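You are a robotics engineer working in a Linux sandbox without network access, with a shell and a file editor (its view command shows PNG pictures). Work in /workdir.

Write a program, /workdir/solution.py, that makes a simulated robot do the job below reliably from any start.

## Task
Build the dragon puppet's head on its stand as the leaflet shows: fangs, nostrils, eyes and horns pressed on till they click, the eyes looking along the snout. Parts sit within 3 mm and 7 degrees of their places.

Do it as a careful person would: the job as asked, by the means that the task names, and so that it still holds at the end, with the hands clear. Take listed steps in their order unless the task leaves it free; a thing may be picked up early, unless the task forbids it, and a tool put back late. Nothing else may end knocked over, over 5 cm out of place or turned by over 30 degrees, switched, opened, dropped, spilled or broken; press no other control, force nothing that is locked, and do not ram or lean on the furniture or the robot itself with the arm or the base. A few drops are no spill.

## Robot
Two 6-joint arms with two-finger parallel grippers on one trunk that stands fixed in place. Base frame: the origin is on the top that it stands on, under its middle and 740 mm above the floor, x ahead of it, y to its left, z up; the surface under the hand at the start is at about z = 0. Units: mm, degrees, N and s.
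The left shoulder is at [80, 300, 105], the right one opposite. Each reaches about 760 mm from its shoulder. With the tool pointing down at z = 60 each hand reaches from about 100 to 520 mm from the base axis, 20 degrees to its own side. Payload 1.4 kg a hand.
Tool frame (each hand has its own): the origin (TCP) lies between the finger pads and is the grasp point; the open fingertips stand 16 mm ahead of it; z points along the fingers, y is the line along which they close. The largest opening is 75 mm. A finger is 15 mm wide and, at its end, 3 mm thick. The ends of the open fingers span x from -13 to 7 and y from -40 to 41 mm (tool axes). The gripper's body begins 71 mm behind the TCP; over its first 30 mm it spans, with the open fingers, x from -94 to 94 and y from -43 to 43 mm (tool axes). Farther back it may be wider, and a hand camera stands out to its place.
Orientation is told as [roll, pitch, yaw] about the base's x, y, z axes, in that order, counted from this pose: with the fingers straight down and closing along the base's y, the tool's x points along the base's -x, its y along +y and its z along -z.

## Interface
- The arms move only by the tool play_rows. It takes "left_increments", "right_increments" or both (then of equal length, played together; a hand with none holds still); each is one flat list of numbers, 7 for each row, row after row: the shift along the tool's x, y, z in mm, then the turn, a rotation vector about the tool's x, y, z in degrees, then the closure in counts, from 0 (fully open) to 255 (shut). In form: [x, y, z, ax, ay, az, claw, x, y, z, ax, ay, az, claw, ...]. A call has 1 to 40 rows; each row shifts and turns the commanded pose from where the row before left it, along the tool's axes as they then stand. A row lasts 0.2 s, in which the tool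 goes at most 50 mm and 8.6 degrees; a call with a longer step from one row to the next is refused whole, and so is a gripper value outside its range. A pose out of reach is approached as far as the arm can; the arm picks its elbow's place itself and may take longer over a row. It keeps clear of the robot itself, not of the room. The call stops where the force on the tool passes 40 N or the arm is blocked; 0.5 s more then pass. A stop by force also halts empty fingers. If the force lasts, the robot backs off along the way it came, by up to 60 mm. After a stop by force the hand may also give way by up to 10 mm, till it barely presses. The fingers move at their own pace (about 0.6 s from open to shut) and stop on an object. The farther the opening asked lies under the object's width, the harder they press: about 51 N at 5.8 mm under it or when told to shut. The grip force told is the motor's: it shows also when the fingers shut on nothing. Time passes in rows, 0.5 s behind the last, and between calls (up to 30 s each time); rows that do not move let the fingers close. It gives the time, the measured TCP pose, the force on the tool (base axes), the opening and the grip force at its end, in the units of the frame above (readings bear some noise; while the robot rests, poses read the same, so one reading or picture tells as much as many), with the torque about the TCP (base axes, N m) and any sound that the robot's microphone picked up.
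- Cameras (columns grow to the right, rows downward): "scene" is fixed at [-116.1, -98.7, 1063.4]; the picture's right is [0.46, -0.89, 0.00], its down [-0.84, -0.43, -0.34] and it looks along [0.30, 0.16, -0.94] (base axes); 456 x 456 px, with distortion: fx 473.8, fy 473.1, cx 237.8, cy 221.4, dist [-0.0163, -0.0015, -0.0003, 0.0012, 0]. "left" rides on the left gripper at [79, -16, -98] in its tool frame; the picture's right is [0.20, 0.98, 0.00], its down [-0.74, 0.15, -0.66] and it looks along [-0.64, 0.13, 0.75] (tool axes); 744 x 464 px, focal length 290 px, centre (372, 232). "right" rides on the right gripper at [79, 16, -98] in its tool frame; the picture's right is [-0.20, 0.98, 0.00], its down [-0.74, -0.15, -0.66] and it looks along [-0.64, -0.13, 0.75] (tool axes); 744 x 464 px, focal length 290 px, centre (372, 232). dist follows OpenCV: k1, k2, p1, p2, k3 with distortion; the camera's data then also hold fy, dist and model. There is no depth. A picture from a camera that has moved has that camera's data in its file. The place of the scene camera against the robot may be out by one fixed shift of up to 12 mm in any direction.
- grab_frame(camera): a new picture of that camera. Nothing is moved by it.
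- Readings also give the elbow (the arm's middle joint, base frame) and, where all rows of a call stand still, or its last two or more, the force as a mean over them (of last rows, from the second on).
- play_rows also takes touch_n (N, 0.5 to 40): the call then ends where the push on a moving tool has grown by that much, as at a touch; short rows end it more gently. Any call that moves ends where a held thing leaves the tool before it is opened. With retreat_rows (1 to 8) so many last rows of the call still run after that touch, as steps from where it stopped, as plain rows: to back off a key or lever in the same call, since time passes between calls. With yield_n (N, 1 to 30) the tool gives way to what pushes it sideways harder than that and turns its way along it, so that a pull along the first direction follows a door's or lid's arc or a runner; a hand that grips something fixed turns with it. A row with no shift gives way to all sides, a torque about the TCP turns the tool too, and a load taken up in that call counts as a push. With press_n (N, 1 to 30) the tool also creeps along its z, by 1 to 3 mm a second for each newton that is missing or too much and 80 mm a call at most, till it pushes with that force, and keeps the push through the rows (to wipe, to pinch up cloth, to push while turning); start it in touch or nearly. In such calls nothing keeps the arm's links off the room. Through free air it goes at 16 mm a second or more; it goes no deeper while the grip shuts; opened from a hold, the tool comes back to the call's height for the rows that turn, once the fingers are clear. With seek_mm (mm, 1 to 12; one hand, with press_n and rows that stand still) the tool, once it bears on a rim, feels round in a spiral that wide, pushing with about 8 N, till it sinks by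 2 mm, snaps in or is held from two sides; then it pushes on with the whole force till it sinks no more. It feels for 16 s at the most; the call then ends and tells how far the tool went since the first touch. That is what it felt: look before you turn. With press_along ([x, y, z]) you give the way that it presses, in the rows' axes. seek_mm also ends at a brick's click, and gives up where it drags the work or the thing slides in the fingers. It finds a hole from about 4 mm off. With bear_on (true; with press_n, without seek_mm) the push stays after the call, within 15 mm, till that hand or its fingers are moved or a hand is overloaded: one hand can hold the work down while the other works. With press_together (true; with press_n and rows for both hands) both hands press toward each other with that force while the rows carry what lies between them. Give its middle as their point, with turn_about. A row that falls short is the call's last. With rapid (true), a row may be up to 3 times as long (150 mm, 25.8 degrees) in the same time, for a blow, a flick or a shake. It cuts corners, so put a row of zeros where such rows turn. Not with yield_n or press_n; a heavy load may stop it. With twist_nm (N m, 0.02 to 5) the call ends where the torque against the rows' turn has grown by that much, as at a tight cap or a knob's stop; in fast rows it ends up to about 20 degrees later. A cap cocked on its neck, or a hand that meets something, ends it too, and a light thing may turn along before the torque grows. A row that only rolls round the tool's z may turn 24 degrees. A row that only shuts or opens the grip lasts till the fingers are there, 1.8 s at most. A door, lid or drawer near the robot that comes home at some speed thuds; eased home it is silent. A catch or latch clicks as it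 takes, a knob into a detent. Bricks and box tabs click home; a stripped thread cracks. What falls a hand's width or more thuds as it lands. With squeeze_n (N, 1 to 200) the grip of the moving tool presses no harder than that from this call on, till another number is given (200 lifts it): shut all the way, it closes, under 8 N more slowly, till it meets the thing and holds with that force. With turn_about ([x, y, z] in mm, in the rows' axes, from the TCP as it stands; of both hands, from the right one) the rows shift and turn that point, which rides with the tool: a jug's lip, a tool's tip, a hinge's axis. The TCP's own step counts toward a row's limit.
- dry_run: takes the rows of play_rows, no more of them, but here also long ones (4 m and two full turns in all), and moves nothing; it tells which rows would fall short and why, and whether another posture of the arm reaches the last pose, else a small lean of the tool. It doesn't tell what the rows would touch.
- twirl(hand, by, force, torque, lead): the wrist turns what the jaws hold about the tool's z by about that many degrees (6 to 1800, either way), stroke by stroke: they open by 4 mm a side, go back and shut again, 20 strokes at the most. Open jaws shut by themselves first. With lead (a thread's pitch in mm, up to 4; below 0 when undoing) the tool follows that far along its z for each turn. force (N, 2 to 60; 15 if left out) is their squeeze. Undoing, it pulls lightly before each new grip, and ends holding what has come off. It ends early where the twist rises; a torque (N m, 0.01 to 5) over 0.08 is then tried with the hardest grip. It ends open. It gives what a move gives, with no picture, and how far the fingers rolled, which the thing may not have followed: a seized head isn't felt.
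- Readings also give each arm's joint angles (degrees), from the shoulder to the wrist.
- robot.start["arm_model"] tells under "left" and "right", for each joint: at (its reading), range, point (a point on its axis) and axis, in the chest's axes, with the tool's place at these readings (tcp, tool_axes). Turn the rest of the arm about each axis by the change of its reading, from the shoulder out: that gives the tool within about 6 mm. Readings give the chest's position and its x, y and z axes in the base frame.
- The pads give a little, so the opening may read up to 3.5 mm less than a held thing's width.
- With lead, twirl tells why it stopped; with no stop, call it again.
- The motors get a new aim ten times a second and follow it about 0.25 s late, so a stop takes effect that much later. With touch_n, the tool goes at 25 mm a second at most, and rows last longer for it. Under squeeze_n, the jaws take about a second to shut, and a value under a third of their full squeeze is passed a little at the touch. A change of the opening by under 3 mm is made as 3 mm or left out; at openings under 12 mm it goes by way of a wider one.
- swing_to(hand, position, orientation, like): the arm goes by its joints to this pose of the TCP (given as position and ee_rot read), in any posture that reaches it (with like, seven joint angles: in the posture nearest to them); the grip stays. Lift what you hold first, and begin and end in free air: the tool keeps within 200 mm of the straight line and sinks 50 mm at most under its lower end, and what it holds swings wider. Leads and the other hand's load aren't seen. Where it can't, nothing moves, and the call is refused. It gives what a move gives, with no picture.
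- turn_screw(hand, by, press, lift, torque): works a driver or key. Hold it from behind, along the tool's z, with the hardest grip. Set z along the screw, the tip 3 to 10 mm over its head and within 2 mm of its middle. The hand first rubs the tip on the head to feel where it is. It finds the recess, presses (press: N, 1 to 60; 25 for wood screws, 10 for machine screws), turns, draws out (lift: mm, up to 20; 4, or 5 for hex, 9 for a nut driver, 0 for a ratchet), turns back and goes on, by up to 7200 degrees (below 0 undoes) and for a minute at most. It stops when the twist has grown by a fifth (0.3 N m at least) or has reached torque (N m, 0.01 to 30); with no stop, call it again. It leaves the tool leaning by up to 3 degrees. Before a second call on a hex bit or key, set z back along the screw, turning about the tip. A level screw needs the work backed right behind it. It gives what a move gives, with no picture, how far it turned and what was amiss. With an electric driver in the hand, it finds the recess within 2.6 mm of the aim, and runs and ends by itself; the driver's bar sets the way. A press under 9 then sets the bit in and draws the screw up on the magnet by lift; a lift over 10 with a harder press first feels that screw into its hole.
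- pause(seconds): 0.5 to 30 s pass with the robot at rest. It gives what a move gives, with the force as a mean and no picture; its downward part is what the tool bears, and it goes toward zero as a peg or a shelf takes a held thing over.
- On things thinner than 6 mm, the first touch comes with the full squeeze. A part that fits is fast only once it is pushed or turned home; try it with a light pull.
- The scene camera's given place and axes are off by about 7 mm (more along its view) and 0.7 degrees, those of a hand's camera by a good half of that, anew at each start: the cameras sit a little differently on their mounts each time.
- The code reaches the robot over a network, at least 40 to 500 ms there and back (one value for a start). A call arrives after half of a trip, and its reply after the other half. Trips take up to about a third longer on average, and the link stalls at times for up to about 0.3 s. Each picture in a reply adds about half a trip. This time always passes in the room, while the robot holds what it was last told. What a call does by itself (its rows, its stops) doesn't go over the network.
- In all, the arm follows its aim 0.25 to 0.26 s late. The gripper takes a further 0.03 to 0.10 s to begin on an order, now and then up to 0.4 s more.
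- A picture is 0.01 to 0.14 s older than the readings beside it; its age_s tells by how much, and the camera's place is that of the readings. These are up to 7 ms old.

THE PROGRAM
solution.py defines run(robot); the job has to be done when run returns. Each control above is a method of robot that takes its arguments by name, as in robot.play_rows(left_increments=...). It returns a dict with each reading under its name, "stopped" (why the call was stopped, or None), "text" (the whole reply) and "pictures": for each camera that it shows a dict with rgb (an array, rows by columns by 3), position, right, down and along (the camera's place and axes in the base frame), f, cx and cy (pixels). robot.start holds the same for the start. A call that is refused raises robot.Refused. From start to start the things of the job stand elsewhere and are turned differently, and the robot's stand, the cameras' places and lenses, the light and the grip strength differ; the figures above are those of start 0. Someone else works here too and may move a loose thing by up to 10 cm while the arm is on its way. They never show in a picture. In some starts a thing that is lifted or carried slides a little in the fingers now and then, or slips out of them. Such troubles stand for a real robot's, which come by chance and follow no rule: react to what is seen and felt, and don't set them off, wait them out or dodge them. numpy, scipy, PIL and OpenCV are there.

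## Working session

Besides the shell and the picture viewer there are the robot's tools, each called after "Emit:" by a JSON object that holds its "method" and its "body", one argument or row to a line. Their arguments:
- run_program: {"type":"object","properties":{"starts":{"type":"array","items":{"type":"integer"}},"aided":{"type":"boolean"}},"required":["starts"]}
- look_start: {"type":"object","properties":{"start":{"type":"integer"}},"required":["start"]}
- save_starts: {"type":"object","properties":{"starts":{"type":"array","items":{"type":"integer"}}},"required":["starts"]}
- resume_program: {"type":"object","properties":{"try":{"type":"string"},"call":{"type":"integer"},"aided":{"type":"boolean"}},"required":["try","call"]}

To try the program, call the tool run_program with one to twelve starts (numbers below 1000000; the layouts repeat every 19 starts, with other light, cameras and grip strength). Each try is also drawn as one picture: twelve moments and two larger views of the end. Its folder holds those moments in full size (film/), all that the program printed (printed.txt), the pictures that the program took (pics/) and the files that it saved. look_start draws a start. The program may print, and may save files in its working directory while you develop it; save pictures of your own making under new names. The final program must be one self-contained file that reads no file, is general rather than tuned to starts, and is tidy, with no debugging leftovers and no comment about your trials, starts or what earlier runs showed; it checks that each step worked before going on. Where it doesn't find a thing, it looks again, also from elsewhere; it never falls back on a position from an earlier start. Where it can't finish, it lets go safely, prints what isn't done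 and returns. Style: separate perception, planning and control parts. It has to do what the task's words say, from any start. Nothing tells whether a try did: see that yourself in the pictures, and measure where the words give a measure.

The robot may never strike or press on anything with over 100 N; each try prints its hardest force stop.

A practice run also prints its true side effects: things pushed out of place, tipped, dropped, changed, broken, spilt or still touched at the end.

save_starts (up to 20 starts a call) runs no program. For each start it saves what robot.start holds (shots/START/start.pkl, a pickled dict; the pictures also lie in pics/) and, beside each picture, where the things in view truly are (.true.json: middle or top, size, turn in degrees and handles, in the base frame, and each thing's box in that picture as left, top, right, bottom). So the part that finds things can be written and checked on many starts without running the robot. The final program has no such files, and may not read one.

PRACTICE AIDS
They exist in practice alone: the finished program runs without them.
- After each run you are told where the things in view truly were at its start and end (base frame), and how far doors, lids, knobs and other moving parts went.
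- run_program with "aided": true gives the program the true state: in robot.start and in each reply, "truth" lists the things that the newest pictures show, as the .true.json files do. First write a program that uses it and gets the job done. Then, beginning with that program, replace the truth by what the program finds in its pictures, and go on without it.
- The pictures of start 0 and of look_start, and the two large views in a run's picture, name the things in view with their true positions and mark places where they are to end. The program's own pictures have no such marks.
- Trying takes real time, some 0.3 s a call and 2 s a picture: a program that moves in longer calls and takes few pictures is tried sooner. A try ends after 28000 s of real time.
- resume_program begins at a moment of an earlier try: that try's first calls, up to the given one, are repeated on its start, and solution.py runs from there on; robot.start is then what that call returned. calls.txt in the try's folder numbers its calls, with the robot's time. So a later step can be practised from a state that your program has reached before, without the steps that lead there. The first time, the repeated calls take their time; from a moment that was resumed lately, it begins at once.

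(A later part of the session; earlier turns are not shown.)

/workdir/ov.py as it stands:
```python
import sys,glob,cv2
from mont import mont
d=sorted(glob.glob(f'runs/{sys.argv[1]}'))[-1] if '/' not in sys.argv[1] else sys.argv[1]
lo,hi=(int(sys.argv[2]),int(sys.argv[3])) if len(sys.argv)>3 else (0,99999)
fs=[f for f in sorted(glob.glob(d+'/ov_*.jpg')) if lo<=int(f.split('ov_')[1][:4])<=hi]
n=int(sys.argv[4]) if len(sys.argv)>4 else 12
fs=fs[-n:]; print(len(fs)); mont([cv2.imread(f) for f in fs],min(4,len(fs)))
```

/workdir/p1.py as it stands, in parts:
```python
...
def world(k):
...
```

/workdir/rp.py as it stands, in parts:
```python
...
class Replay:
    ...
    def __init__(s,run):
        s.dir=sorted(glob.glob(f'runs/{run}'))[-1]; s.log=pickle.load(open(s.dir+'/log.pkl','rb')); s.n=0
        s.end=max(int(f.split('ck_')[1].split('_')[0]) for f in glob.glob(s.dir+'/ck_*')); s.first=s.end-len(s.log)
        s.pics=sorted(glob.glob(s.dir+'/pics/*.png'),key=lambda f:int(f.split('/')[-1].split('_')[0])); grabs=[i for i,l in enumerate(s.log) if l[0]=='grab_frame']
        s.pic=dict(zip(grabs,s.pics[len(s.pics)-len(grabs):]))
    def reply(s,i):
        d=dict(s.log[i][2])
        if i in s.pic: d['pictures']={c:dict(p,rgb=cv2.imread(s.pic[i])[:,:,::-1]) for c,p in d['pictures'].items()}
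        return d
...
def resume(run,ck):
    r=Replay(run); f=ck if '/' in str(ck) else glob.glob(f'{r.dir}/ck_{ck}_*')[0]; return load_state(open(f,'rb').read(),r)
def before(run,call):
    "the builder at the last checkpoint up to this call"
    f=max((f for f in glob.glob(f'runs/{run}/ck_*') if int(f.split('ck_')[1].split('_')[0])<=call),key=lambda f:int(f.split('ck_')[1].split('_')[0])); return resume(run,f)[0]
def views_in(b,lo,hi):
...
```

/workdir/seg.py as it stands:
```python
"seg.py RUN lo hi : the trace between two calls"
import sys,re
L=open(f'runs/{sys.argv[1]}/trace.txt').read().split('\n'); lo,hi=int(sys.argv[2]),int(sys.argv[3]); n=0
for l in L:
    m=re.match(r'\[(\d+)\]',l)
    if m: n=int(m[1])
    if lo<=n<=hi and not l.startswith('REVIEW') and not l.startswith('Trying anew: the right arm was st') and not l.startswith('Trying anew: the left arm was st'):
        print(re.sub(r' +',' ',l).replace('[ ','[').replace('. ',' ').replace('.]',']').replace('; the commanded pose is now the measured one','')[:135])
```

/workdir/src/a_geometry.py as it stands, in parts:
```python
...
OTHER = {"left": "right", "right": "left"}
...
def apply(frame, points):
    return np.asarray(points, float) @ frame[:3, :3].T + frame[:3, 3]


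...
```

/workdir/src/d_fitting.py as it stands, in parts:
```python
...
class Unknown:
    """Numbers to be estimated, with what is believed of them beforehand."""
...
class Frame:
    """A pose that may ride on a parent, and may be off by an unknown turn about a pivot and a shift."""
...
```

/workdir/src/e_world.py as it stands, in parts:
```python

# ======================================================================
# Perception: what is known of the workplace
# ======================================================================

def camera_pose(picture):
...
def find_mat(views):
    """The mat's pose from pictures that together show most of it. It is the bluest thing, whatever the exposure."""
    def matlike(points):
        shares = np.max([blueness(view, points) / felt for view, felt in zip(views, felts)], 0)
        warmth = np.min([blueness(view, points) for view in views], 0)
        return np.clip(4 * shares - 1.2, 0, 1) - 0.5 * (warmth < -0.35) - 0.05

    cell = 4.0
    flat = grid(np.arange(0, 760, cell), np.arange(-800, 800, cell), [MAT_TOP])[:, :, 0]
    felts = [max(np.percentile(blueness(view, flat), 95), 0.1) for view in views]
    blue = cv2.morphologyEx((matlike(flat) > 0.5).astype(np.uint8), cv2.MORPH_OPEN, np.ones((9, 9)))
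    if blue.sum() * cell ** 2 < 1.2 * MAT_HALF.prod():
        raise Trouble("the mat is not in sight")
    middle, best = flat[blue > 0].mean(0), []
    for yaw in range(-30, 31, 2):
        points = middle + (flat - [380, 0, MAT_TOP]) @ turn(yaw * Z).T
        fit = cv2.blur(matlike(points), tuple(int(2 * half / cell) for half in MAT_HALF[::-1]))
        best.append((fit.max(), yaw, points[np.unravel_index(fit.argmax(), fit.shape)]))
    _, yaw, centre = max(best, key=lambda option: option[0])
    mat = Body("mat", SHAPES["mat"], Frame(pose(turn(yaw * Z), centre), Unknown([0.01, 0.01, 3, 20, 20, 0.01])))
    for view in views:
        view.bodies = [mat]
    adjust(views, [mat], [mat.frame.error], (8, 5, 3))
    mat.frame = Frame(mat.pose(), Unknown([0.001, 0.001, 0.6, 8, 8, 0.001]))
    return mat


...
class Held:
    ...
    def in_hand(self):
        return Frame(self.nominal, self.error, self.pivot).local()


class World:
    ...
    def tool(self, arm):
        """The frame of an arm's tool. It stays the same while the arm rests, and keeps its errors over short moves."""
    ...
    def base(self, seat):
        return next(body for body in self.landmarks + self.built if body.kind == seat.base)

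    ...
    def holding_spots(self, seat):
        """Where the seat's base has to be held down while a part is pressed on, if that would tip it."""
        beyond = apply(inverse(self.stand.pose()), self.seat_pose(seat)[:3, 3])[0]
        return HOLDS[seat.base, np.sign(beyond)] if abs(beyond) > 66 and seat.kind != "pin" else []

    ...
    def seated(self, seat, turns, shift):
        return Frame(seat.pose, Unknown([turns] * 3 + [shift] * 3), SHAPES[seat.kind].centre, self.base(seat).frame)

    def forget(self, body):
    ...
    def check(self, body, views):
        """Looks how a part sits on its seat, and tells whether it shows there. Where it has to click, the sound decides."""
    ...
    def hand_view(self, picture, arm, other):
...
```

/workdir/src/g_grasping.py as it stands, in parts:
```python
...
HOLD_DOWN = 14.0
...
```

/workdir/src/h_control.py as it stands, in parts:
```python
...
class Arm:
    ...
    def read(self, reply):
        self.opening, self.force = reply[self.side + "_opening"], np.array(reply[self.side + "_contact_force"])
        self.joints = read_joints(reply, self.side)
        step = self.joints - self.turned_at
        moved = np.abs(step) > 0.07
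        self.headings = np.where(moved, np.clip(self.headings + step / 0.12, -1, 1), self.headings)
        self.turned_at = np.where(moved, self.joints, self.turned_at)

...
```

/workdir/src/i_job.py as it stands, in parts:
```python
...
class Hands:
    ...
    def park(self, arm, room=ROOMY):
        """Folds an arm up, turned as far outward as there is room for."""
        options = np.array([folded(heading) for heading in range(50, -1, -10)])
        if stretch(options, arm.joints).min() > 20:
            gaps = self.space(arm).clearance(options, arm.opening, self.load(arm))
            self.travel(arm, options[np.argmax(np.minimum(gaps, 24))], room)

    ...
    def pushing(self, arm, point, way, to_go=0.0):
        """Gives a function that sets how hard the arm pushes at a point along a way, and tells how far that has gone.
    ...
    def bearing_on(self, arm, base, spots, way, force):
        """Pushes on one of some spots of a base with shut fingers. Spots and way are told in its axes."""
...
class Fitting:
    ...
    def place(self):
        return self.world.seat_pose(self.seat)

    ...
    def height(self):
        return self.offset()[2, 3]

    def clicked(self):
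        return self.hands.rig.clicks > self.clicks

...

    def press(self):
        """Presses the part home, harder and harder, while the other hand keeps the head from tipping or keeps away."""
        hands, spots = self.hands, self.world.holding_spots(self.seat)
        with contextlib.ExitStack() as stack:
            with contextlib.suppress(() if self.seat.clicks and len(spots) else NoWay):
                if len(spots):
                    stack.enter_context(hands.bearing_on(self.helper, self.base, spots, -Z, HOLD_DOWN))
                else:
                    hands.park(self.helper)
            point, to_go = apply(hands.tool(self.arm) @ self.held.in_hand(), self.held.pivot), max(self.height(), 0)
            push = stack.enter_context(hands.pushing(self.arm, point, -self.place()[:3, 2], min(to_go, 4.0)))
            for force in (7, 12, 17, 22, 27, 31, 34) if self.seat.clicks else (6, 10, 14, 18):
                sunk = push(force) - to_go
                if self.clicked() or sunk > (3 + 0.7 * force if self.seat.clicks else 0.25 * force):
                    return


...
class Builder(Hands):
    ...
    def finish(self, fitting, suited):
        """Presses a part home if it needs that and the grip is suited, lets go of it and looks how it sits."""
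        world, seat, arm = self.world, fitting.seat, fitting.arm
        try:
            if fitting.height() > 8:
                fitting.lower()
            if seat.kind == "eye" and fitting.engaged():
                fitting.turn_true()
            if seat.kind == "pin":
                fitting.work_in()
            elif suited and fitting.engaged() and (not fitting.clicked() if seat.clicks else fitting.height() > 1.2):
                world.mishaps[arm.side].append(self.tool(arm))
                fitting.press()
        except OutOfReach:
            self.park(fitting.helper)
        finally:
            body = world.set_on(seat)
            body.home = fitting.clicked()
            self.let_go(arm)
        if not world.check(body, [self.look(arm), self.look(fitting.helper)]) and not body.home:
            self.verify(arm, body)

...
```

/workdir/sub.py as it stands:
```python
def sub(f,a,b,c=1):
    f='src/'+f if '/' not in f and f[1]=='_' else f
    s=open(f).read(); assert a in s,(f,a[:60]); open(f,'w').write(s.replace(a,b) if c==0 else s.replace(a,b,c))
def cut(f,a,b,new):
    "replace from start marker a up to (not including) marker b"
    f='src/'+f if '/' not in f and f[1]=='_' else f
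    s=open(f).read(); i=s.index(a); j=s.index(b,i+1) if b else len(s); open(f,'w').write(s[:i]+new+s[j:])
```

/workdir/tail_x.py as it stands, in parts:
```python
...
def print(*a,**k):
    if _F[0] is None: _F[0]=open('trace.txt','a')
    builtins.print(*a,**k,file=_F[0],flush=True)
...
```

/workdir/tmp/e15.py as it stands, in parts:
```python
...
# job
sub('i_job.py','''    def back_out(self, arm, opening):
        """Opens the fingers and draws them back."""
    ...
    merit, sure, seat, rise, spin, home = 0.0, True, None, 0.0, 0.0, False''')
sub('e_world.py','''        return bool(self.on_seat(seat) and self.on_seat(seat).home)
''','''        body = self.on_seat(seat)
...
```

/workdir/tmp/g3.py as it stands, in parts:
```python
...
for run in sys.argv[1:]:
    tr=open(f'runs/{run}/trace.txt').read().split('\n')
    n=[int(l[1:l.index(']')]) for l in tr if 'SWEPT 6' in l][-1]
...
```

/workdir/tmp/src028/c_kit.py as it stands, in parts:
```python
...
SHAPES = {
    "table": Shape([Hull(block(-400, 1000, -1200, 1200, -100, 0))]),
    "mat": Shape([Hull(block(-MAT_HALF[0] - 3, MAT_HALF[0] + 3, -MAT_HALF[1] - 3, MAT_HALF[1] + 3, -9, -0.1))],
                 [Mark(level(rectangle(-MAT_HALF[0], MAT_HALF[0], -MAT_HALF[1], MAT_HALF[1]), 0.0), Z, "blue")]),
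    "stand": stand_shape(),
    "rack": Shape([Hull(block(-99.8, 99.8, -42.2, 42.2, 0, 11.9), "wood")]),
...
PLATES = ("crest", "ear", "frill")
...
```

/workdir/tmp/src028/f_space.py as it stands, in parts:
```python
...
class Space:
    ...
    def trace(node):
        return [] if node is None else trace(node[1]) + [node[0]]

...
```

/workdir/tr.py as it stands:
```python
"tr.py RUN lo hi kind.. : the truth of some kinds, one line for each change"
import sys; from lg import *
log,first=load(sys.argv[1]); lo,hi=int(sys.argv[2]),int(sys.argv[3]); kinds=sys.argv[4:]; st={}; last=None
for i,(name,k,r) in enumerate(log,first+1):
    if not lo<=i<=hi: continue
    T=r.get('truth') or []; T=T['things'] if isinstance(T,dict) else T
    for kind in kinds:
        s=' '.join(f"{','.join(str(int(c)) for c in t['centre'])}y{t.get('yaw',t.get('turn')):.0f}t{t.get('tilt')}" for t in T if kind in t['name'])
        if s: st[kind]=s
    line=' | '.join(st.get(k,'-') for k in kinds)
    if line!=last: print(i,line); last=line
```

```bash
cd /workdir && cat runs/031_start7/printed.txt | tail -5 | cut -c1-200; python3 seg.py 031_start7 0 2000 | cut -c1-130; python3 tr.py 031_start7 956 1010 eye
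```

```text
[960] GAZE True -14.2 2
[960] eye left seat 1.5 lean 16 16 w 23.8 37.8 at [377 95 142] to [377 95 142]
[974] turned [-0.9 0.3 1 ] [0.2 0 -0.6] F [-1 0 -0] CLICK
CHECK eye 0.19 [0.2 -0.2 -0.2 0.3 -0.1 0.4] 0.6 [0.2 -0.2 -0.1 -0.3 0.5 0.9]
[983] GAZE True -1.8 2
[991] ear right seat 0.7 lean 36 36 w 4.0 18.0 at [401 -219 12] to [379 20 132]
[1013] found [0 0.6] [-0 0.1 -0.3 -0.8 -0.1 -1.8]
[1025] aligned [-0.7 0 11.4] [0.1 0.2 -0 ] F [2 1 0] 
[1027] lowered [0.5 -0.3 0.7] [-0.4 -0.3 -0.2] F [2 1 2] 
[1029] inserted [0.4 -0.1 -0.2] [-0.1 -0.3 -0.4] F [2 1 2] 
CHECK ear 0.64 [0.6 0.1 0.5 0.3 -1.7 -0.7] 2.1 [0 -0.1 -0.1 -0.7 0.2 0.5]
[1043] ear right seat 0.6 lean 29 29 w 4.0 18.0 at [401 -268 12] to [343 20 132]
[1061] found [0 0.65] [-0 -0.2 -0 0.1 -0 -1 ]
[1065] aligned [0.2 0 12.3] [-0.2 0.3 0.2] F [-0 0 -0] 
[1067] lowered [-0 -0.2 0.9] [-0.4 -0.2 -0.2] F [2 1 2] 
[1069] inserted [-0.1 0 0.5] [-0.7 0.5 -0.2] F [2 1 2] 
CHECK ear 0.81 [-0.7 -0.6 0.9 -0.4 -3.6 -0.9] 4.1 [-0 -0.1 -0.3 -0.7 -0 0.2]
[1075] ear left seat 1.8 lean 18 18 w 4.0 18.0 at [343 20 132] to [343 20 132]
(Fitting(self, arm, seat, carry.goal, clicks), True)
 ~~~~~~~~~~~^^^^^^^^^^^^^^^^^^^^^^^^^^^^^^^^^^^^^^^^^^^^^^^^^^^^
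 File "solution.py", line 3211, in finish
 fitting.press()
 ~~~~~~~~~~~~~^^
 File "solution.py", line 3400, in g
 r=f(s,*a,**k)
 File "solution.py", line 3401, in g
 if after: after(s,r,*a)
 ~~~~~^^^^^^^^
 File "solution.py", line 3409, in <lambda>
 _wrap(Fitting,'press',lambda f,r:(_show(f,'pressed'),print(' ',*_P),_P.clear()))
 ~~~~~^^^^^^^^^^^^^
 File "solution.py", line 3406, in _show
 o=f.offset(); say(f.hands,' ',tag,o[:3,3].round(1),turn_vector(o).round(1),'F',f.arm.force.round(),'CLICK'*f.clicked())
 ~~~~~~~^~~~~~~~~~~~
TypeError: can't multiply sequence by non-int of type 'numpy.bool'

t: 2360.2
left_position: [349.4, 27.1, 194.2]
left_ee_rot: [2.2, -19.9, -92.6]
left_contact_force: [-1.3, 1.1, -0.7]
left_mean force: [-1.38, 0.64, -1.01]
left_moment: [0.01, 0.02, -0.01]
left_opening: 17.9
left_gripper_force: 0.1
left_joint angles: [42.2, 24.5, 0.0, 57.9, 82.9, 76.3, -48.2]
left_elbow: [156.1, 213.0, 345.0]
right_position: [281.0, -479.1, 373.3]
right_ee_rot: [0.6, -55.4, -40.3]
right_contact_force: [1.6, -0.5, 0.0]
right_mean force: [-0.03, 0.13, 0.61]
right_moment: [0.01, 0.0, 0.02]
right_opening: 17.9
right_gripper_force: 0.1
right_joint angles: [-38.8, -16.8, 0.0, 72.3, 6
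cpu 11 calls 1101

957 89,-164,13y-78t0 386,92,155y-105t0
974 89,-164,13y-78t0 386,92,155y-92t1
976 89,-164,13y-78t0 386,92,155y-92t0
```

```bash
cd /workdir; sed -i "s/'CLICK'\*f.clicked()/'CLICK'*bool(f.clicked())/" tail_b.py; python3 lg.py 031_start7 1027 1036 | cut -c1-100; python3 lg.py 031_start7 1067 1101 | cut -c1-100; python3 tr.py 031_start7 1025 1101 ear | cut -c1-80 | tail -22; python3 ov.py 031_start7 1074 1076 3 | tail -1
```

```text
1027 r 6 6mm [386.5  28.9 175.5] o 3.1 F [2. 1. 2.]   
1028 pic r
1029 pic l
1030 r 3 2mm [386.7  28.7 175.5] o 3.1 F [-1. -1. -1.]   
1031 r 3 0mm [386.7  28.9 175.8] o 3.9 F [2. 0. 0.]   
1032 r 3 0mm [387.   28.7 175.6] o 17.9 F [ 1.  1. -0.]   
1033 r 13 31mm [388.4  10.5 196.1] o 17.9 F [-1.  0. -1.]   
1034 pic r
1035 pic l
1036 l 20 542mm [246.6 523.8 380.1] o 37.8 F [ 1. -1. -1.]   
1067 r 6 6mm [351.5  30.1 176.6] o 3.1 F [2. 1. 2.]   
1068 pic r
1069 pic l
1070 r 3 2mm [351.4  30.2 176.6] o 3.1 F [-1. -0.  0.]   
1071 r 3 0mm [351.3  30.3 176.6] o 3.9 F [-0.  1.  0.]   
1072 r 3 0mm [351.3  30.3 176.7] o 17.9 F [-1. -0.  0.]   
1073 r 13 31mm [351.4  15.6 200.4] o 17.9 F [0. 1. 0.]   
1074 pic r
1075 pic l
1076 r 29 607mm [ 281.3 -478.9  373.3] o 17.9 F [1. 0. 0.]   
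1077 l 3 0mm [272.4  70.7 175.7] o 17.9 F [1. 0. 0.]   
1078 l 30 237mm [356.9  26.3 188.6] o 17.9 F [ 0. -1.  1.]   
1079 pic l
1080 l 12 22mm [353.8  18.5 183.3] o 17.9 F [1. 0. 1.]   
1081 l 5 3mm [353.8  19.5 179.1] o 17.9 F [ 1. -1.  1.]   
1082 pic l
1083 l 9 14mm [354.5  15.3 170.5] o 17.9 F [1. 0. 1.]   
1084 l 6 2mm [354.5  15.3 168.7] o 17.9 F [-1.  0. -2.]   
1085 l 4 2mm [352.8  16.3 167.9] o 17.9 F [1. 0. 0.]   
1086 l 4 3mm [354.5  14.6 169.5] o 17.9 F [-1.  0. -1.]   
1087 pic l
1088 l 4 3mm [354.5  16.3 167.8] o 17.9 F [1. 0. 1.]   
1089 l 4 1mm [354.   15.8 167.8] o 17.9 F [ 1. -1.  0.]   
1090 l 4 1mm [354.1  16.8 167.5] o 17.9 F [-0. -0.  1.]   
1091 l 4 1mm [354.   16.6 168.2] o 17.9 F [ 1. -1.  1.]   
1092 l 3 0mm [353.6  16.7 170.2] o 3.1 F [-0. -0.  0.]   
1093 l 5 19mm [352.9  16.2 168.2] o 3.1 F [-0.  1.  4.]   
1094 l 4 13mm [352.3  16.2 167.6] o 3.1 F [ 0. -1. 10.]   
1095 l 4 13mm [351.4  16.5 166.8] o 3.1 F [-1.  1. 15.]   
1096 l 4 12mm [350.5  17.  166.1] o 3.1 F [-0. -0. 17.]   
1097 l 8 56mm [352.6  17.  169.1] o 3.1 F [1. 0. 2.]   
1098 l 3 1mm [352.   16.9 169.2] o 3.1 F [ 1. -1.  0.]   
1099 l 3 0mm [351.7  17.  169.2] o 3.9 F [-0.  1.  0.]   
1100 l 3 0mm [351.7  17.  169.2] o 17.9 F [-1.  1. -1.]   
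1101 l 13 28mm [349.4  27.1 194.2] o 17.9 F [-1.  1. -1.]   
1025 389,17,167y-90t0 410,-270,36y-90t0
1026 389,18,158y-91t0 410,-270,36y-90t0
1027 389,18,156y-91t1 410,-270,36y-90t0
1032 389,18,156y-91t0 410,-270,36y-90t0
1054 389,18,156y-91t0 410,-270,36y-90t1
1055 389,18,156y-91t0 411,-270,58y-90t1
1057 389,18,156y-91t0 357,15,178y-90t1
1062 389,18,156y-91t0 351,17,168y-90t1
1063 389,18,156y-91t0 353,18,168y-90t0
1066 389,18,156y-91t0 353,18,158y-90t0
1067 389,18,156y-91t0 353,18,156y-90t1
1072 389,18,156y-91t0 353,18,156y-90t0
1092 389,18,156y-91t0 353,18,157y-90t0
1093 389,18,156y-91t0 353,18,156y-90t0
1094 388,18,156y-91t0 352,18,156y-90t1
1095 388,18,156y-91t1 352,18,156y-90t1
1096 385,18,157y-91t5 351,18,156y-91t1
1097 388,18,156y-90t1 352,18,156y-91t1
1098 389,18,156y-90t0 352,18,156y-91t2
1099 389,18,156y-90t0 352,19,156y-90t2
1100 389,18,156y-90t0 352,18,156y-90t1
1101 389,18,156y-90t0 352,18,156y-90t0
2
```

View /workdir/tmp/a.png

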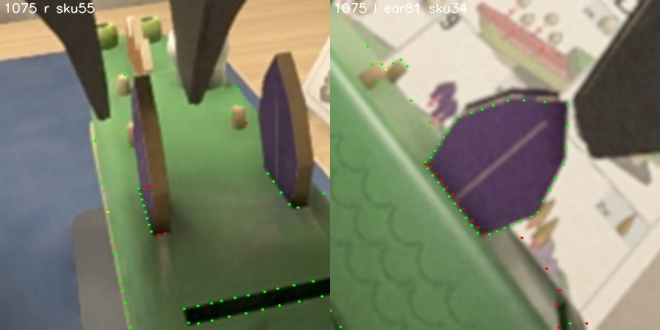

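```bash
cd /workdir && export OMP_NUM_THREADS=1 OPENBLAS_NUM_THREADS=1 && cat > tmp/e16.py <<'E'
from sub import *
sub('e_world.py','''        return Frame(seat.pose, Unknown([turns] * 3 + [shift] * 3), SHAPES[seat.kind].centre, self.base(seat).frame)
''','''        """The frame of a part that is about on its seat. A plate can do little but rise in its slot or lean from it."""
        spreads, pivot = np.repeat([turns, shift], 3), SHAPES[seat.kind].centre
        if seat.kind in PLATES:
            spreads, pivot = spreads * [1.5, 1.5, 0.5, 0.25, 0.25, 1], 4 * Z
        return Frame(seat.pose, Unknown(spreads), pivot, self.base(seat).frame)
''')
cut('i_job.py','    def press(self):','\n\n# ======================================================================\n# The job','''    def press(self):
        """Presses the part home, harder and harder, while the other hand keeps the head from tipping or keeps away."""
        hands, clicks, spots = self.hands, self.seat.clicks, self.world.holding_spots(self.seat)
        with contextlib.ExitStack() as stack:
            if clicks and len(spots):
                stack.enter_context(hands.bearing_on(self.helper, self.base, spots, -Z, HOLD_DOWN))
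            else:
                with contextlib.suppress(NoWay):
                    hands.park(self.helper)
            point, to_go = apply(hands.tool(self.arm) @ self.held.in_hand(), self.held.pivot), max(self.height(), 0)
            push = stack.enter_context(hands.pushing(self.arm, point, -self.place()[:3, 2], min(to_go, 4.0)))
            for force in (7, 12, 17, 22, 27, 31, 34) if clicks else (5, 8) if len(spots) else (6, 10, 14, 18):
                sunk = push(force) - to_go
                if self.clicked() or sunk > (3 + 0.7 * force if clicks else 0.25 * force):
                    return
''')
sub('i_job.py','if seat.clicks else fitting.height() > 1.2):','if seat.clicks else fitting.height() > 1.8):')
E
PYTHONPATH=.:$PYTHONPATH python3 tmp/e16.py; grep -n -A12 "^class Unknown" src/*.py | cut -d- -f3-; cat > tmp/g4.py <<'E'
from rp import *
import re,sys
for run in sys.argv[1:]:
    tr=open(f'runs/{run}/trace.txt').read().split('\n'); r=Replay(run)
    for i,l in enumerate(tr):
        m=re.match(r'CHECK (frill|ear|crest)',l)
        if m and 'inserted' in tr[i-1]:
            n=int(tr[i-1][1:tr[i-1].index(']')]); k=n
            while r.log[k-r.first][0]!='grab_frame': k+=1
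            f=min((f for f in glob.glob(f'runs/{run}/ck_*') if int(f.split('ck_')[1].split('_')[0])>=k+2),key=lambda f:int(f.split('ck_')[1].split('_')[0]))
            b=resume(run,f)[0]; w=b.world; w.releases=collections.Counter()
            if b.rig.robot.n!=k+2: print('skip'); continue
            vs=[]
            for j in (k,k+1):
                s=r.log[j-r.first][1]['camera']; vs.append(w.hand_view(r.reply(j-r.first)['pictures'][s],b.arms[s],b.arms[OTHER[s]]))
            T=[t for t in r.log[k-r.first][2]['truth'] if m[1] in t['name'] and t['centre'][2]>100]
            print(run[4:],'old',re.sub(' +',' ',l).split(']')[0][6:],l.split(']')[1].split()[0],'tilt',[t['tilt'] for t in T],end=' new '); w.check(w.built[-1],vs)
E
PYTHONPATH=.:$PYTHONPATH python3 tmp/g4.py 031_start7 030_start{7,10,13,16,17,5} 2>&1 | sed 's/  */ /g; s/CHECK [a-z]*//' | cut -d']' -f1-2,3 | cut -c1-130
```

```text
src/d_fitting.py:7:class Unknown:
    """Numbers to be estimated, with what is believed of them beforehand."""

    def __init__(self, spread, expected=0.0):
        spread = np.asarray(spread, float)
        self.weight = np.diag(spread ** -2.0)
        self.expected = expected + np.zeros(len(spread))
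        self.value = self.expected.copy()
        self.covariance = np.diag(spread ** 2.0)

    def hold(self, loosening):
        """Takes the estimate as the belief from now on, less sure by the given spread."""
        self.expected = self.value.copy()
start7 old ear 0.64 [ 0.6 0.1 0.5 0.3 -1.7 -0.7 2.1 tilt [0] new  0.62 [ 2.3 0.4 0.4 0.3 -0.3 -0.7] 2.3 [ 0. -0.1 -0.2 -0.7 0.1 0.
start7 old ear 0.81 [-0.7 -0.6 0.9 -0.4 -3.6 -0.9 4.1 tilt [0, 0] new  0.81 [ 4.8 -1.4 0.5 -0.1 -0.5 -0.8] 4.3 [-0.2 -0.1 -0.3 -0.
start7 old crest 0.49 [ 0.3 -0. 0.7 -0. -0.2 0.1 0.6 tilt [0] new  0.5 [-0. 0.1 0.2 -0.1 -0. 0. ] 0.2 [-0.4 -0.3 -0.2 -0.8 0.5 0.5
start7 old ear 0.49 [-0.7 -0.5 0.5 -0.1 -0.4 -0.3 0.8 tilt [0] new  0.47 [-0.5 -0.3 0.2 0. -0.1 -0.1] 0.4 [ 0.2 -0.1 -0.3 -0.9 0.2
start7 old ear 0.77 [-1.9 -0.3 0.3 -0.9 -0.6 -0.3 1.6 tilt [0, 0] new  0.78 [-1. -0.9 0.1 -0.6 -0.2 -0.1] 1.3 [-0.3 -0. -0.4 -1. -
start7 old frill 0.66 [ 0.1 -4. -0.4 -2.5 0.5 -0.3 4.9 tilt [4] new  0.57 [-0.3 -4.4 -0. -0.3 0.3 -0.1] 5.3 [ 0.4 -0.2 -0.6 -0.3 -
start10 old crest 0.63 [-0. 0.2 -0.5 0.2 -0.1 0. 0.4 tilt [0] new  0.64 [ 0.1 0.2 -0.4 0.2 -0. 0.1] 0.4 [-1.2 -0.4 0.3 -1.3 1.1 0.
start10 old ear 0.61 [-0.4 0.6 0.4 0.5 -1.7 -0.2 1.9 tilt [0] new  0.64 [ 0.7 1.1 0.2 0.2 -0.2 -0.3] 1.3 [-0.9 -0.4 0.2 -1.2 0.6 0
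start10 old ear 0.76 [-0.7 -0.8 0.4 -0.5 -1.3 -0.5 1.8 tilt [0, 0] new  0.72 [-0.1 -0.8 0.4 -0. -0.3 -0.2] 0.7 [-0.7 -0.3 0.3 -1.4
start10 old frill 0.58 [ 0.2 3. -0.2 1.7 0.6 -0.1 3.6 tilt [5] new  0.64 [-0.1 3.8 0.4 0.1 0.5 -0. ] 4.4 [-1.1 -0. -0.5 -1.4 0.3 0
start13 old crest 0.74 [ 0.1 -0.6 -1.2 0.5 -0.7 0.2 1.6 tilt [0] new  0.72 [ 1.6 -0.4 -0.6 0.6 -0.1 0.2] 1.2 [ 0. -0.8 -0.1 -1.2 0
start13 old ear 0.74 [-1.3 0.2 -0.1 0.1 -0.8 -0.5 1.5 tilt [0] new  0.71 [-1.5 0. -0.2 0. -0.4 0.2] 0.8 [ 0.3 -0.7 -0.4 -0.3 -0.3 
start13 old ear 0.73 [-1.2 -0.4 0.1 -0.3 -1.1 -0.1 1.6 tilt [0, 3] new  0.68 [-0.9 -0.5 -0.1 -0.1 -0.3 0.2] 0.6 [ 0.1 -0.4 -0.3 -0
start13 old frill 0.66 [ 0.2 3.9 0.1 1.2 0.3 -0.7 3.6 tilt [5] new  0.68 [-0. 4.5 0.2 -0.2 0. 0.3] 4.9 [ 0.3 -0.7 -0.7 -0. -0.2 0.
start16 old crest 0.68 [ 0.2 0.2 0.1 -0.2 -0.5 -0.1 0.6 tilt [0] new  0.71 [ 0.5 -0.2 0.1 -0.2 -0.1 0.1] 0.5 [-0.1 0.1 -0.7 -1.7 -
start16 old ear 0.7 [-0.1 0.5 -0.9 0.1 -0.1 0.4 0.5 tilt [0] new  0.68 [-0.6 0.3 -0.4 0. -0. 0.5] 0.7 [ 0.2 0.1 -0.4 -0.2 -0.3 0. 
start16 old ear 0.8 [-0.6 -0.1 -0.7 0.7 -0.7 -0.6 1.5 tilt [0, 0] new  0.8 [-0.5 0.3 -0.3 0.5 -0.4 -0.3] 0.8 [ 0.1 -0.1 -0.2 -0.4 
start16 old frill 0.41 [-0.1 -0.1 -0.6 -0.5 0.3 2.2 2.5 tilt [0] new  0.47 [-0.1 -0.4 -0.6 -0.4 -0.1 0.4] 1.2 [ 0.3 -0.1 0.1 -1. 0
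start17 old ear 0.59 [-0.5 1.3 1. -0.4 -1.9 -0.3 2.5 tilt [0] new  0.58 [ 1.4 0.7 0.4 -0.4 -0.2 -0.2] 1.3 [ 0.2 -0.5 -0.2 -1.9 -0.
start17 old ear 0.77 [-1.3 -0.8 0. -0.2 -1.3 -0.4 1.9 tilt [0, 0] new  0.72 [-1.1 -0.9 0.1 0.2 -0.2 0.1] 0.8 [-0.2 -0.6 -0.3 -1. -
skip
start5 old crest 0.66 [-0.3 0. 0.2 0.8 -0.3 -0.4 1.0 tilt [0] new  0.65 [ 0.2 0.2 -0.1 0.6 -0.1 -0.5] 0.8 [ 0.6 -0.1 0.6 0.1 0.5 0
start5 old ear 0.41 [-0.6 0.1 1.1 0.1 -1.3 -0.9 2.0 tilt [0] new  0.38 [-0.2 -0.3 0.4 0.2 -0.1 0. ] 0.3 [ 0.6 -0.1 0.7 -0.4 -0.2 0
skip
```

```bash
cd /workdir && wc -l src/*.py && cat build.sh && cat tail_b.py
```

```text
   227 src/a_geometry.py
   149 src/b_solids.py
   251 src/c_kit.py
   407 src/d_fitting.py
   248 src/d_search.py
   483 src/e_world.py
   298 src/f_space.py
   443 src/g_grasping.py
   195 src/h_control.py
   633 src/i_job.py
  3334 total
#!/bin/sh
# usage: build.sh [tail [checkpoint.bin]]
if [ -z "$1" ]; then cat src/*.py > solution.py; else cat src/*.py devlog.py $1 > solution.py; fi
if [ -n "$2" ]; then echo "STATE='$(base64 -w0 $2)'" >> solution.py; fi
python3 -m py_compile solution.py
import builtins,time
_T0=time.time(); _LIMIT=115*60; _F=[None]; _EV=[]
def print(*a,**k):
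    if _F[0] is None: _F[0]=open('trace.txt','a')
    builtins.print(*a,**k,file=_F[0],flush=True)
def _wrap(cls,name,after=None,before=None):
    f=getattr(cls,name)
    def g(s,*a,**k):
        if before: before(s,*a)
        r=f(s,*a,**k)
        if after: after(s,r,*a)
        return r
    setattr(cls,name,g)
_B=[None]; _P=[]
def _show(f,tag):
    o=f.offset(); say(f.hands,' ',tag,o[:3,3].round(1),turn_vector(o).round(1),'F',f.arm.force.round(),'CLICK'*bool(f.clicked()))
def _plan(s,c,*a): say(_B[0],s.kind,c.side,c.to,round(c.cost,1),'lean',round(angle_between((c.start@c.grip.tools)[:3,2],-Z)),round(angle_between((c.goal@c.grip.tools)[:3,2],-Z)),'w',c.grip.widths,c.grip.openings,'at',c.start[:3,3].round(),'to',c.goal[:3,3].round())
_wrap(Fitting,'align',lambda f,r:_show(f,'aligned')); _wrap(Fitting,'lower',lambda f,r:_show(f,'lowered')); _wrap(Fitting,'wiggle',lambda f,r,h:_show(f,'wiggled'))
_wrap(Fitting,'press',lambda f,r:(_show(f,'pressed'),print('    ',*_P),_P.clear()))
_wrap(Arm,'push',lambda s,r,*a:_P.append(f'{s.side[0]}{norm(s.force):.0f}@{forward(s.side,s.joints)[0][2,3]:.1f}'))
_wrap(CarryPlanner,'plan',_plan); _wrap(CarryPlanner,'plan_press',_plan)
_wrap(Hands,'nudge',before=lambda b,body,side,tool,shift:say(b,'NUDGE',body.kind,side,body.centre().round(),shift.round()))
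_wrap(Builder,'sweep',lambda b,r,*a:say(b,'SWEPT',len(r)))
_wrap(World,'search',lambda w,r,*a:print('  missing',dict(w.missing())))
_wrap(World,'lose',lambda w,r,*a:say(_B[0],'LOST',a[0],a[1].round()))
def _heard(s,r,*a):
    if r.get('heard') and r['heard']!='snap' or r.get('stopped'): say(_B[0],'EVENT',r.get('heard'),r.get('stopped'))
_wrap(Rig,'call',_heard)
_bs=best_start
def best_start(views,bodies,error,*a,**k):
    e=error.expected.copy(); _bs(views,bodies,error,*a,**k)
    if not np.array_equal(e,error.expected): say(_B[0],'JUMP',bodies[0].kind,len(views),(error.expected-e).round(1))
_wrap(World,'find_load',lambda w,r,side,views,anchors:anchors and say(_B[0],'  found',np.round(r,2),w.held[side].error.value.round(1)))
_wrap(Fitting,'insert',lambda f,r:_show(f,'inserted'))
_wrap(World,'forget',lambda w,r,b:say(_B[0],'FORGET',b.kind))
def _index(seat): return [i for i,s in enumerate(SEATS) if s is seat][0]
def _before(b,seat):
    checkpoint(b,f's{_index(seat)}')
    if time.time()-_T0>_LIMIT: raise TimeoutError('dev limit')
_wrap(Builder,'advance',before=_before)
_wrap(World,'find_gaze',lambda w,r,e,v:say(_B[0],'GAZE',r,round(e.spin,1),len(v)))
_wrap(Fitting,'turn_true',lambda f,r:_show(f,'turned'))
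_wrap(Arm,'cut_short',lambda a,r,*k:say(_B[0],'CUT',a.side,a.short_of(a.aim).round()))
_wrap(Fitting,'work_in',lambda f,r:_show(f,'worked'))
_wrap(Fitting,'press',before=lambda f:_P.clear())
_wrap(World,'refit_stand',lambda w,r,v:say(_B[0],'STAND',w.stand.pose()[:3,3].round(1),turn_vector(w.stand.pose()).round(1)))
_wrap(Arm,'start_afresh',lambda a,r:_B[0] and say(_B[0],'AFRESH',a.side))
_wrap(Arm,'may_go',lambda a,r,j:r or say(_B[0],'MAYNOT',a.side))
_mount=Builder.mount
def mount(b,seat):
    n=b.rig.robot.n; _EV.append(seat.kind.upper()+'!')
    _mount(b,seat); _EV[-1]=f'{seat.kind[:2]}{b.rig.robot.n-n}'
Builder.mount=mount
_survey=Builder.survey
Builder.survey=lambda b:b.world.stand is None and _survey(b)
def through(b):
    _B[0]=b
    try:
        try: b.build()
        except Trouble as t: _EV.append(f'GAVE UP {t}')
        b.leave(); _EV.append('undone:'+','.join(s.kind for s in b.undone()))
    except Exception as e:
        _EV.append(repr(e)[:80]); raise
    finally: builtins.print(*_EV,f'{(time.time()-_T0)/60:.0f}min')
run=guarded(lambda b,extra:through(b))
```

```bash
cd /workdir && ./build.sh tail_b.py && rm -rf tmp/src032 && cp -r src tmp/src032 && wc -l solution.py && cat devlog.py
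```

```text
3459 solution.py


import pickle,io,base64,zlib,os,traceback,time
np.set_printoptions(suppress=True,linewidth=190,precision=2)
class Recorder:
    def __init__(s,robot,n=0): s._r=robot; s.start=robot.start; s.Refused=robot.Refused; s.log=[]; s.n=n
    def __getattr__(s,name):
        f=getattr(s._r,name)
        def g(**k):
            d=f(**k); s.n+=1; s.log.append((name,k,{a:(b if a!='pictures' else {c:{x:y for x,y in p.items() if x!='rgb'} for c,p in b.items()}) for a,b in d.items()})); return d
        return g
def _named():
    d={k:v for k,v in globals().items() if isinstance(v,(type,Shape))}
    d.update({'S'+k:v for k,v in SHAPES.items()}); d.update({f'T{k}':v for k,v in enumerate(SEATS)}); return d
def dump_state(b,extra=None):
    ids={id(v):k for k,v in _named().items()}; ids[id(b.rig.robot)]='robot'
    class P(pickle.Pickler):
        def persistent_id(s,o): return ids.get(id(o))
    f=io.BytesIO(); P(f).dump((b,extra,b.rig.robot.n,RANDOM.bit_generator.state)); return zlib.compress(f.getvalue())
def load_state(data,robot):
    d=_named(); d['robot']=robot
    class U(pickle.Unpickler):
        def persistent_load(s,k): return d[k]
    b,extra,n,rs=U(io.BytesIO(zlib.decompress(data))).load(); robot.n=n; RANDOM.bit_generator.state=rs; return b,extra
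def checkpoint(b,name,extra=None): open(f'ck_{b.rig.robot.n}_{name}.bin','wb').write(dump_state(b,extra))
def overlay(view,found,centre,r,s,text=''):
    im=(255*(np.clip(view.image,0,255)/255.)**.7).astype(np.uint8)[:,:,::-1]
    c=np.clip(np.round(centre),r,view.size-r).astype(int); im=cv2.resize(im[c[1]-r:c[1]+r,c[0]-r:c[0]+r],(s,s),interpolation=cv2.INTER_CUBIC); k=s/(2*r)
    for o in found:
        if o.view is not view: continue
        px=view.project(apply(o.body.pose(),o.local))[0]
        for u,t,a in zip(px,o.trust,o.agreeing()):
            cv2.circle(im,tuple(np.round(((u-c+r+.5)*k-.5)*4).astype(int)),3,(0,255,0) if a else (0,255,255) if t>0 else (0,0,255),-1,cv2.LINE_AA,2)
    im=np.ascontiguousarray(im[::-1,::-1]); cv2.putText(im,text,(3,12),0,.42,(255,255,255),1,cv2.LINE_AA); return im
def say(b,*a): print(f'[{b.rig.robot.n}]',*a)
def instrument(b):
    fit=World.fit
    def f(w,views,bodies,*a,**k):
        found=fit(w,views,bodies,*a,**k); n=b.rig.robot.n
        for i,v in enumerate(views):
            if not hasattr(v,'shown'): v.shown=n,i
            if v.shown[0]!=n or not v.loads+bodies: continue
            t=(v.loads+bodies)[0]; px,d=v.project(t.centre()); r=int(np.clip(v.focal/max(d,30)*(t.shape.radius*1.1+14),40,230))
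            ag=' '.join(f'{o.body.kind[:3]}{agreement([o])*100:.0f}' for o in found if o.view is v and o.body.kind!='finger')
            cv2.imwrite(f'ov_{n:04d}_{v.shown[1]}.jpg',overlay(v,found,px,r,330,f'{n} {v.tool.errors.side[0]} {ag}'))
        return found
    World.fit=f
def begin(robot):
    r=Recorder(robot)
    if 'STATE' in globals(): b,extra=load_state(base64.b64decode(STATE),r)
    else: b,extra=Builder(r),None
    instrument(b); return b,extra
def guarded(f):
    def run(robot):
        b,extra=begin(robot); t=time.process_time()
        try: f(b,extra)
        except Exception: print(traceback.format_exc()[-900:]); print(b.rig.robot.log[-1][2]['text'][:600] if b.rig.robot.log else '')
        finally:
            checkpoint(b,'end'); pickle.dump(b.rig.robot.log,open('log.pkl','wb')); print('cpu',round(time.process_time()-t),'calls',b.rig.robot.n)
    return run
```

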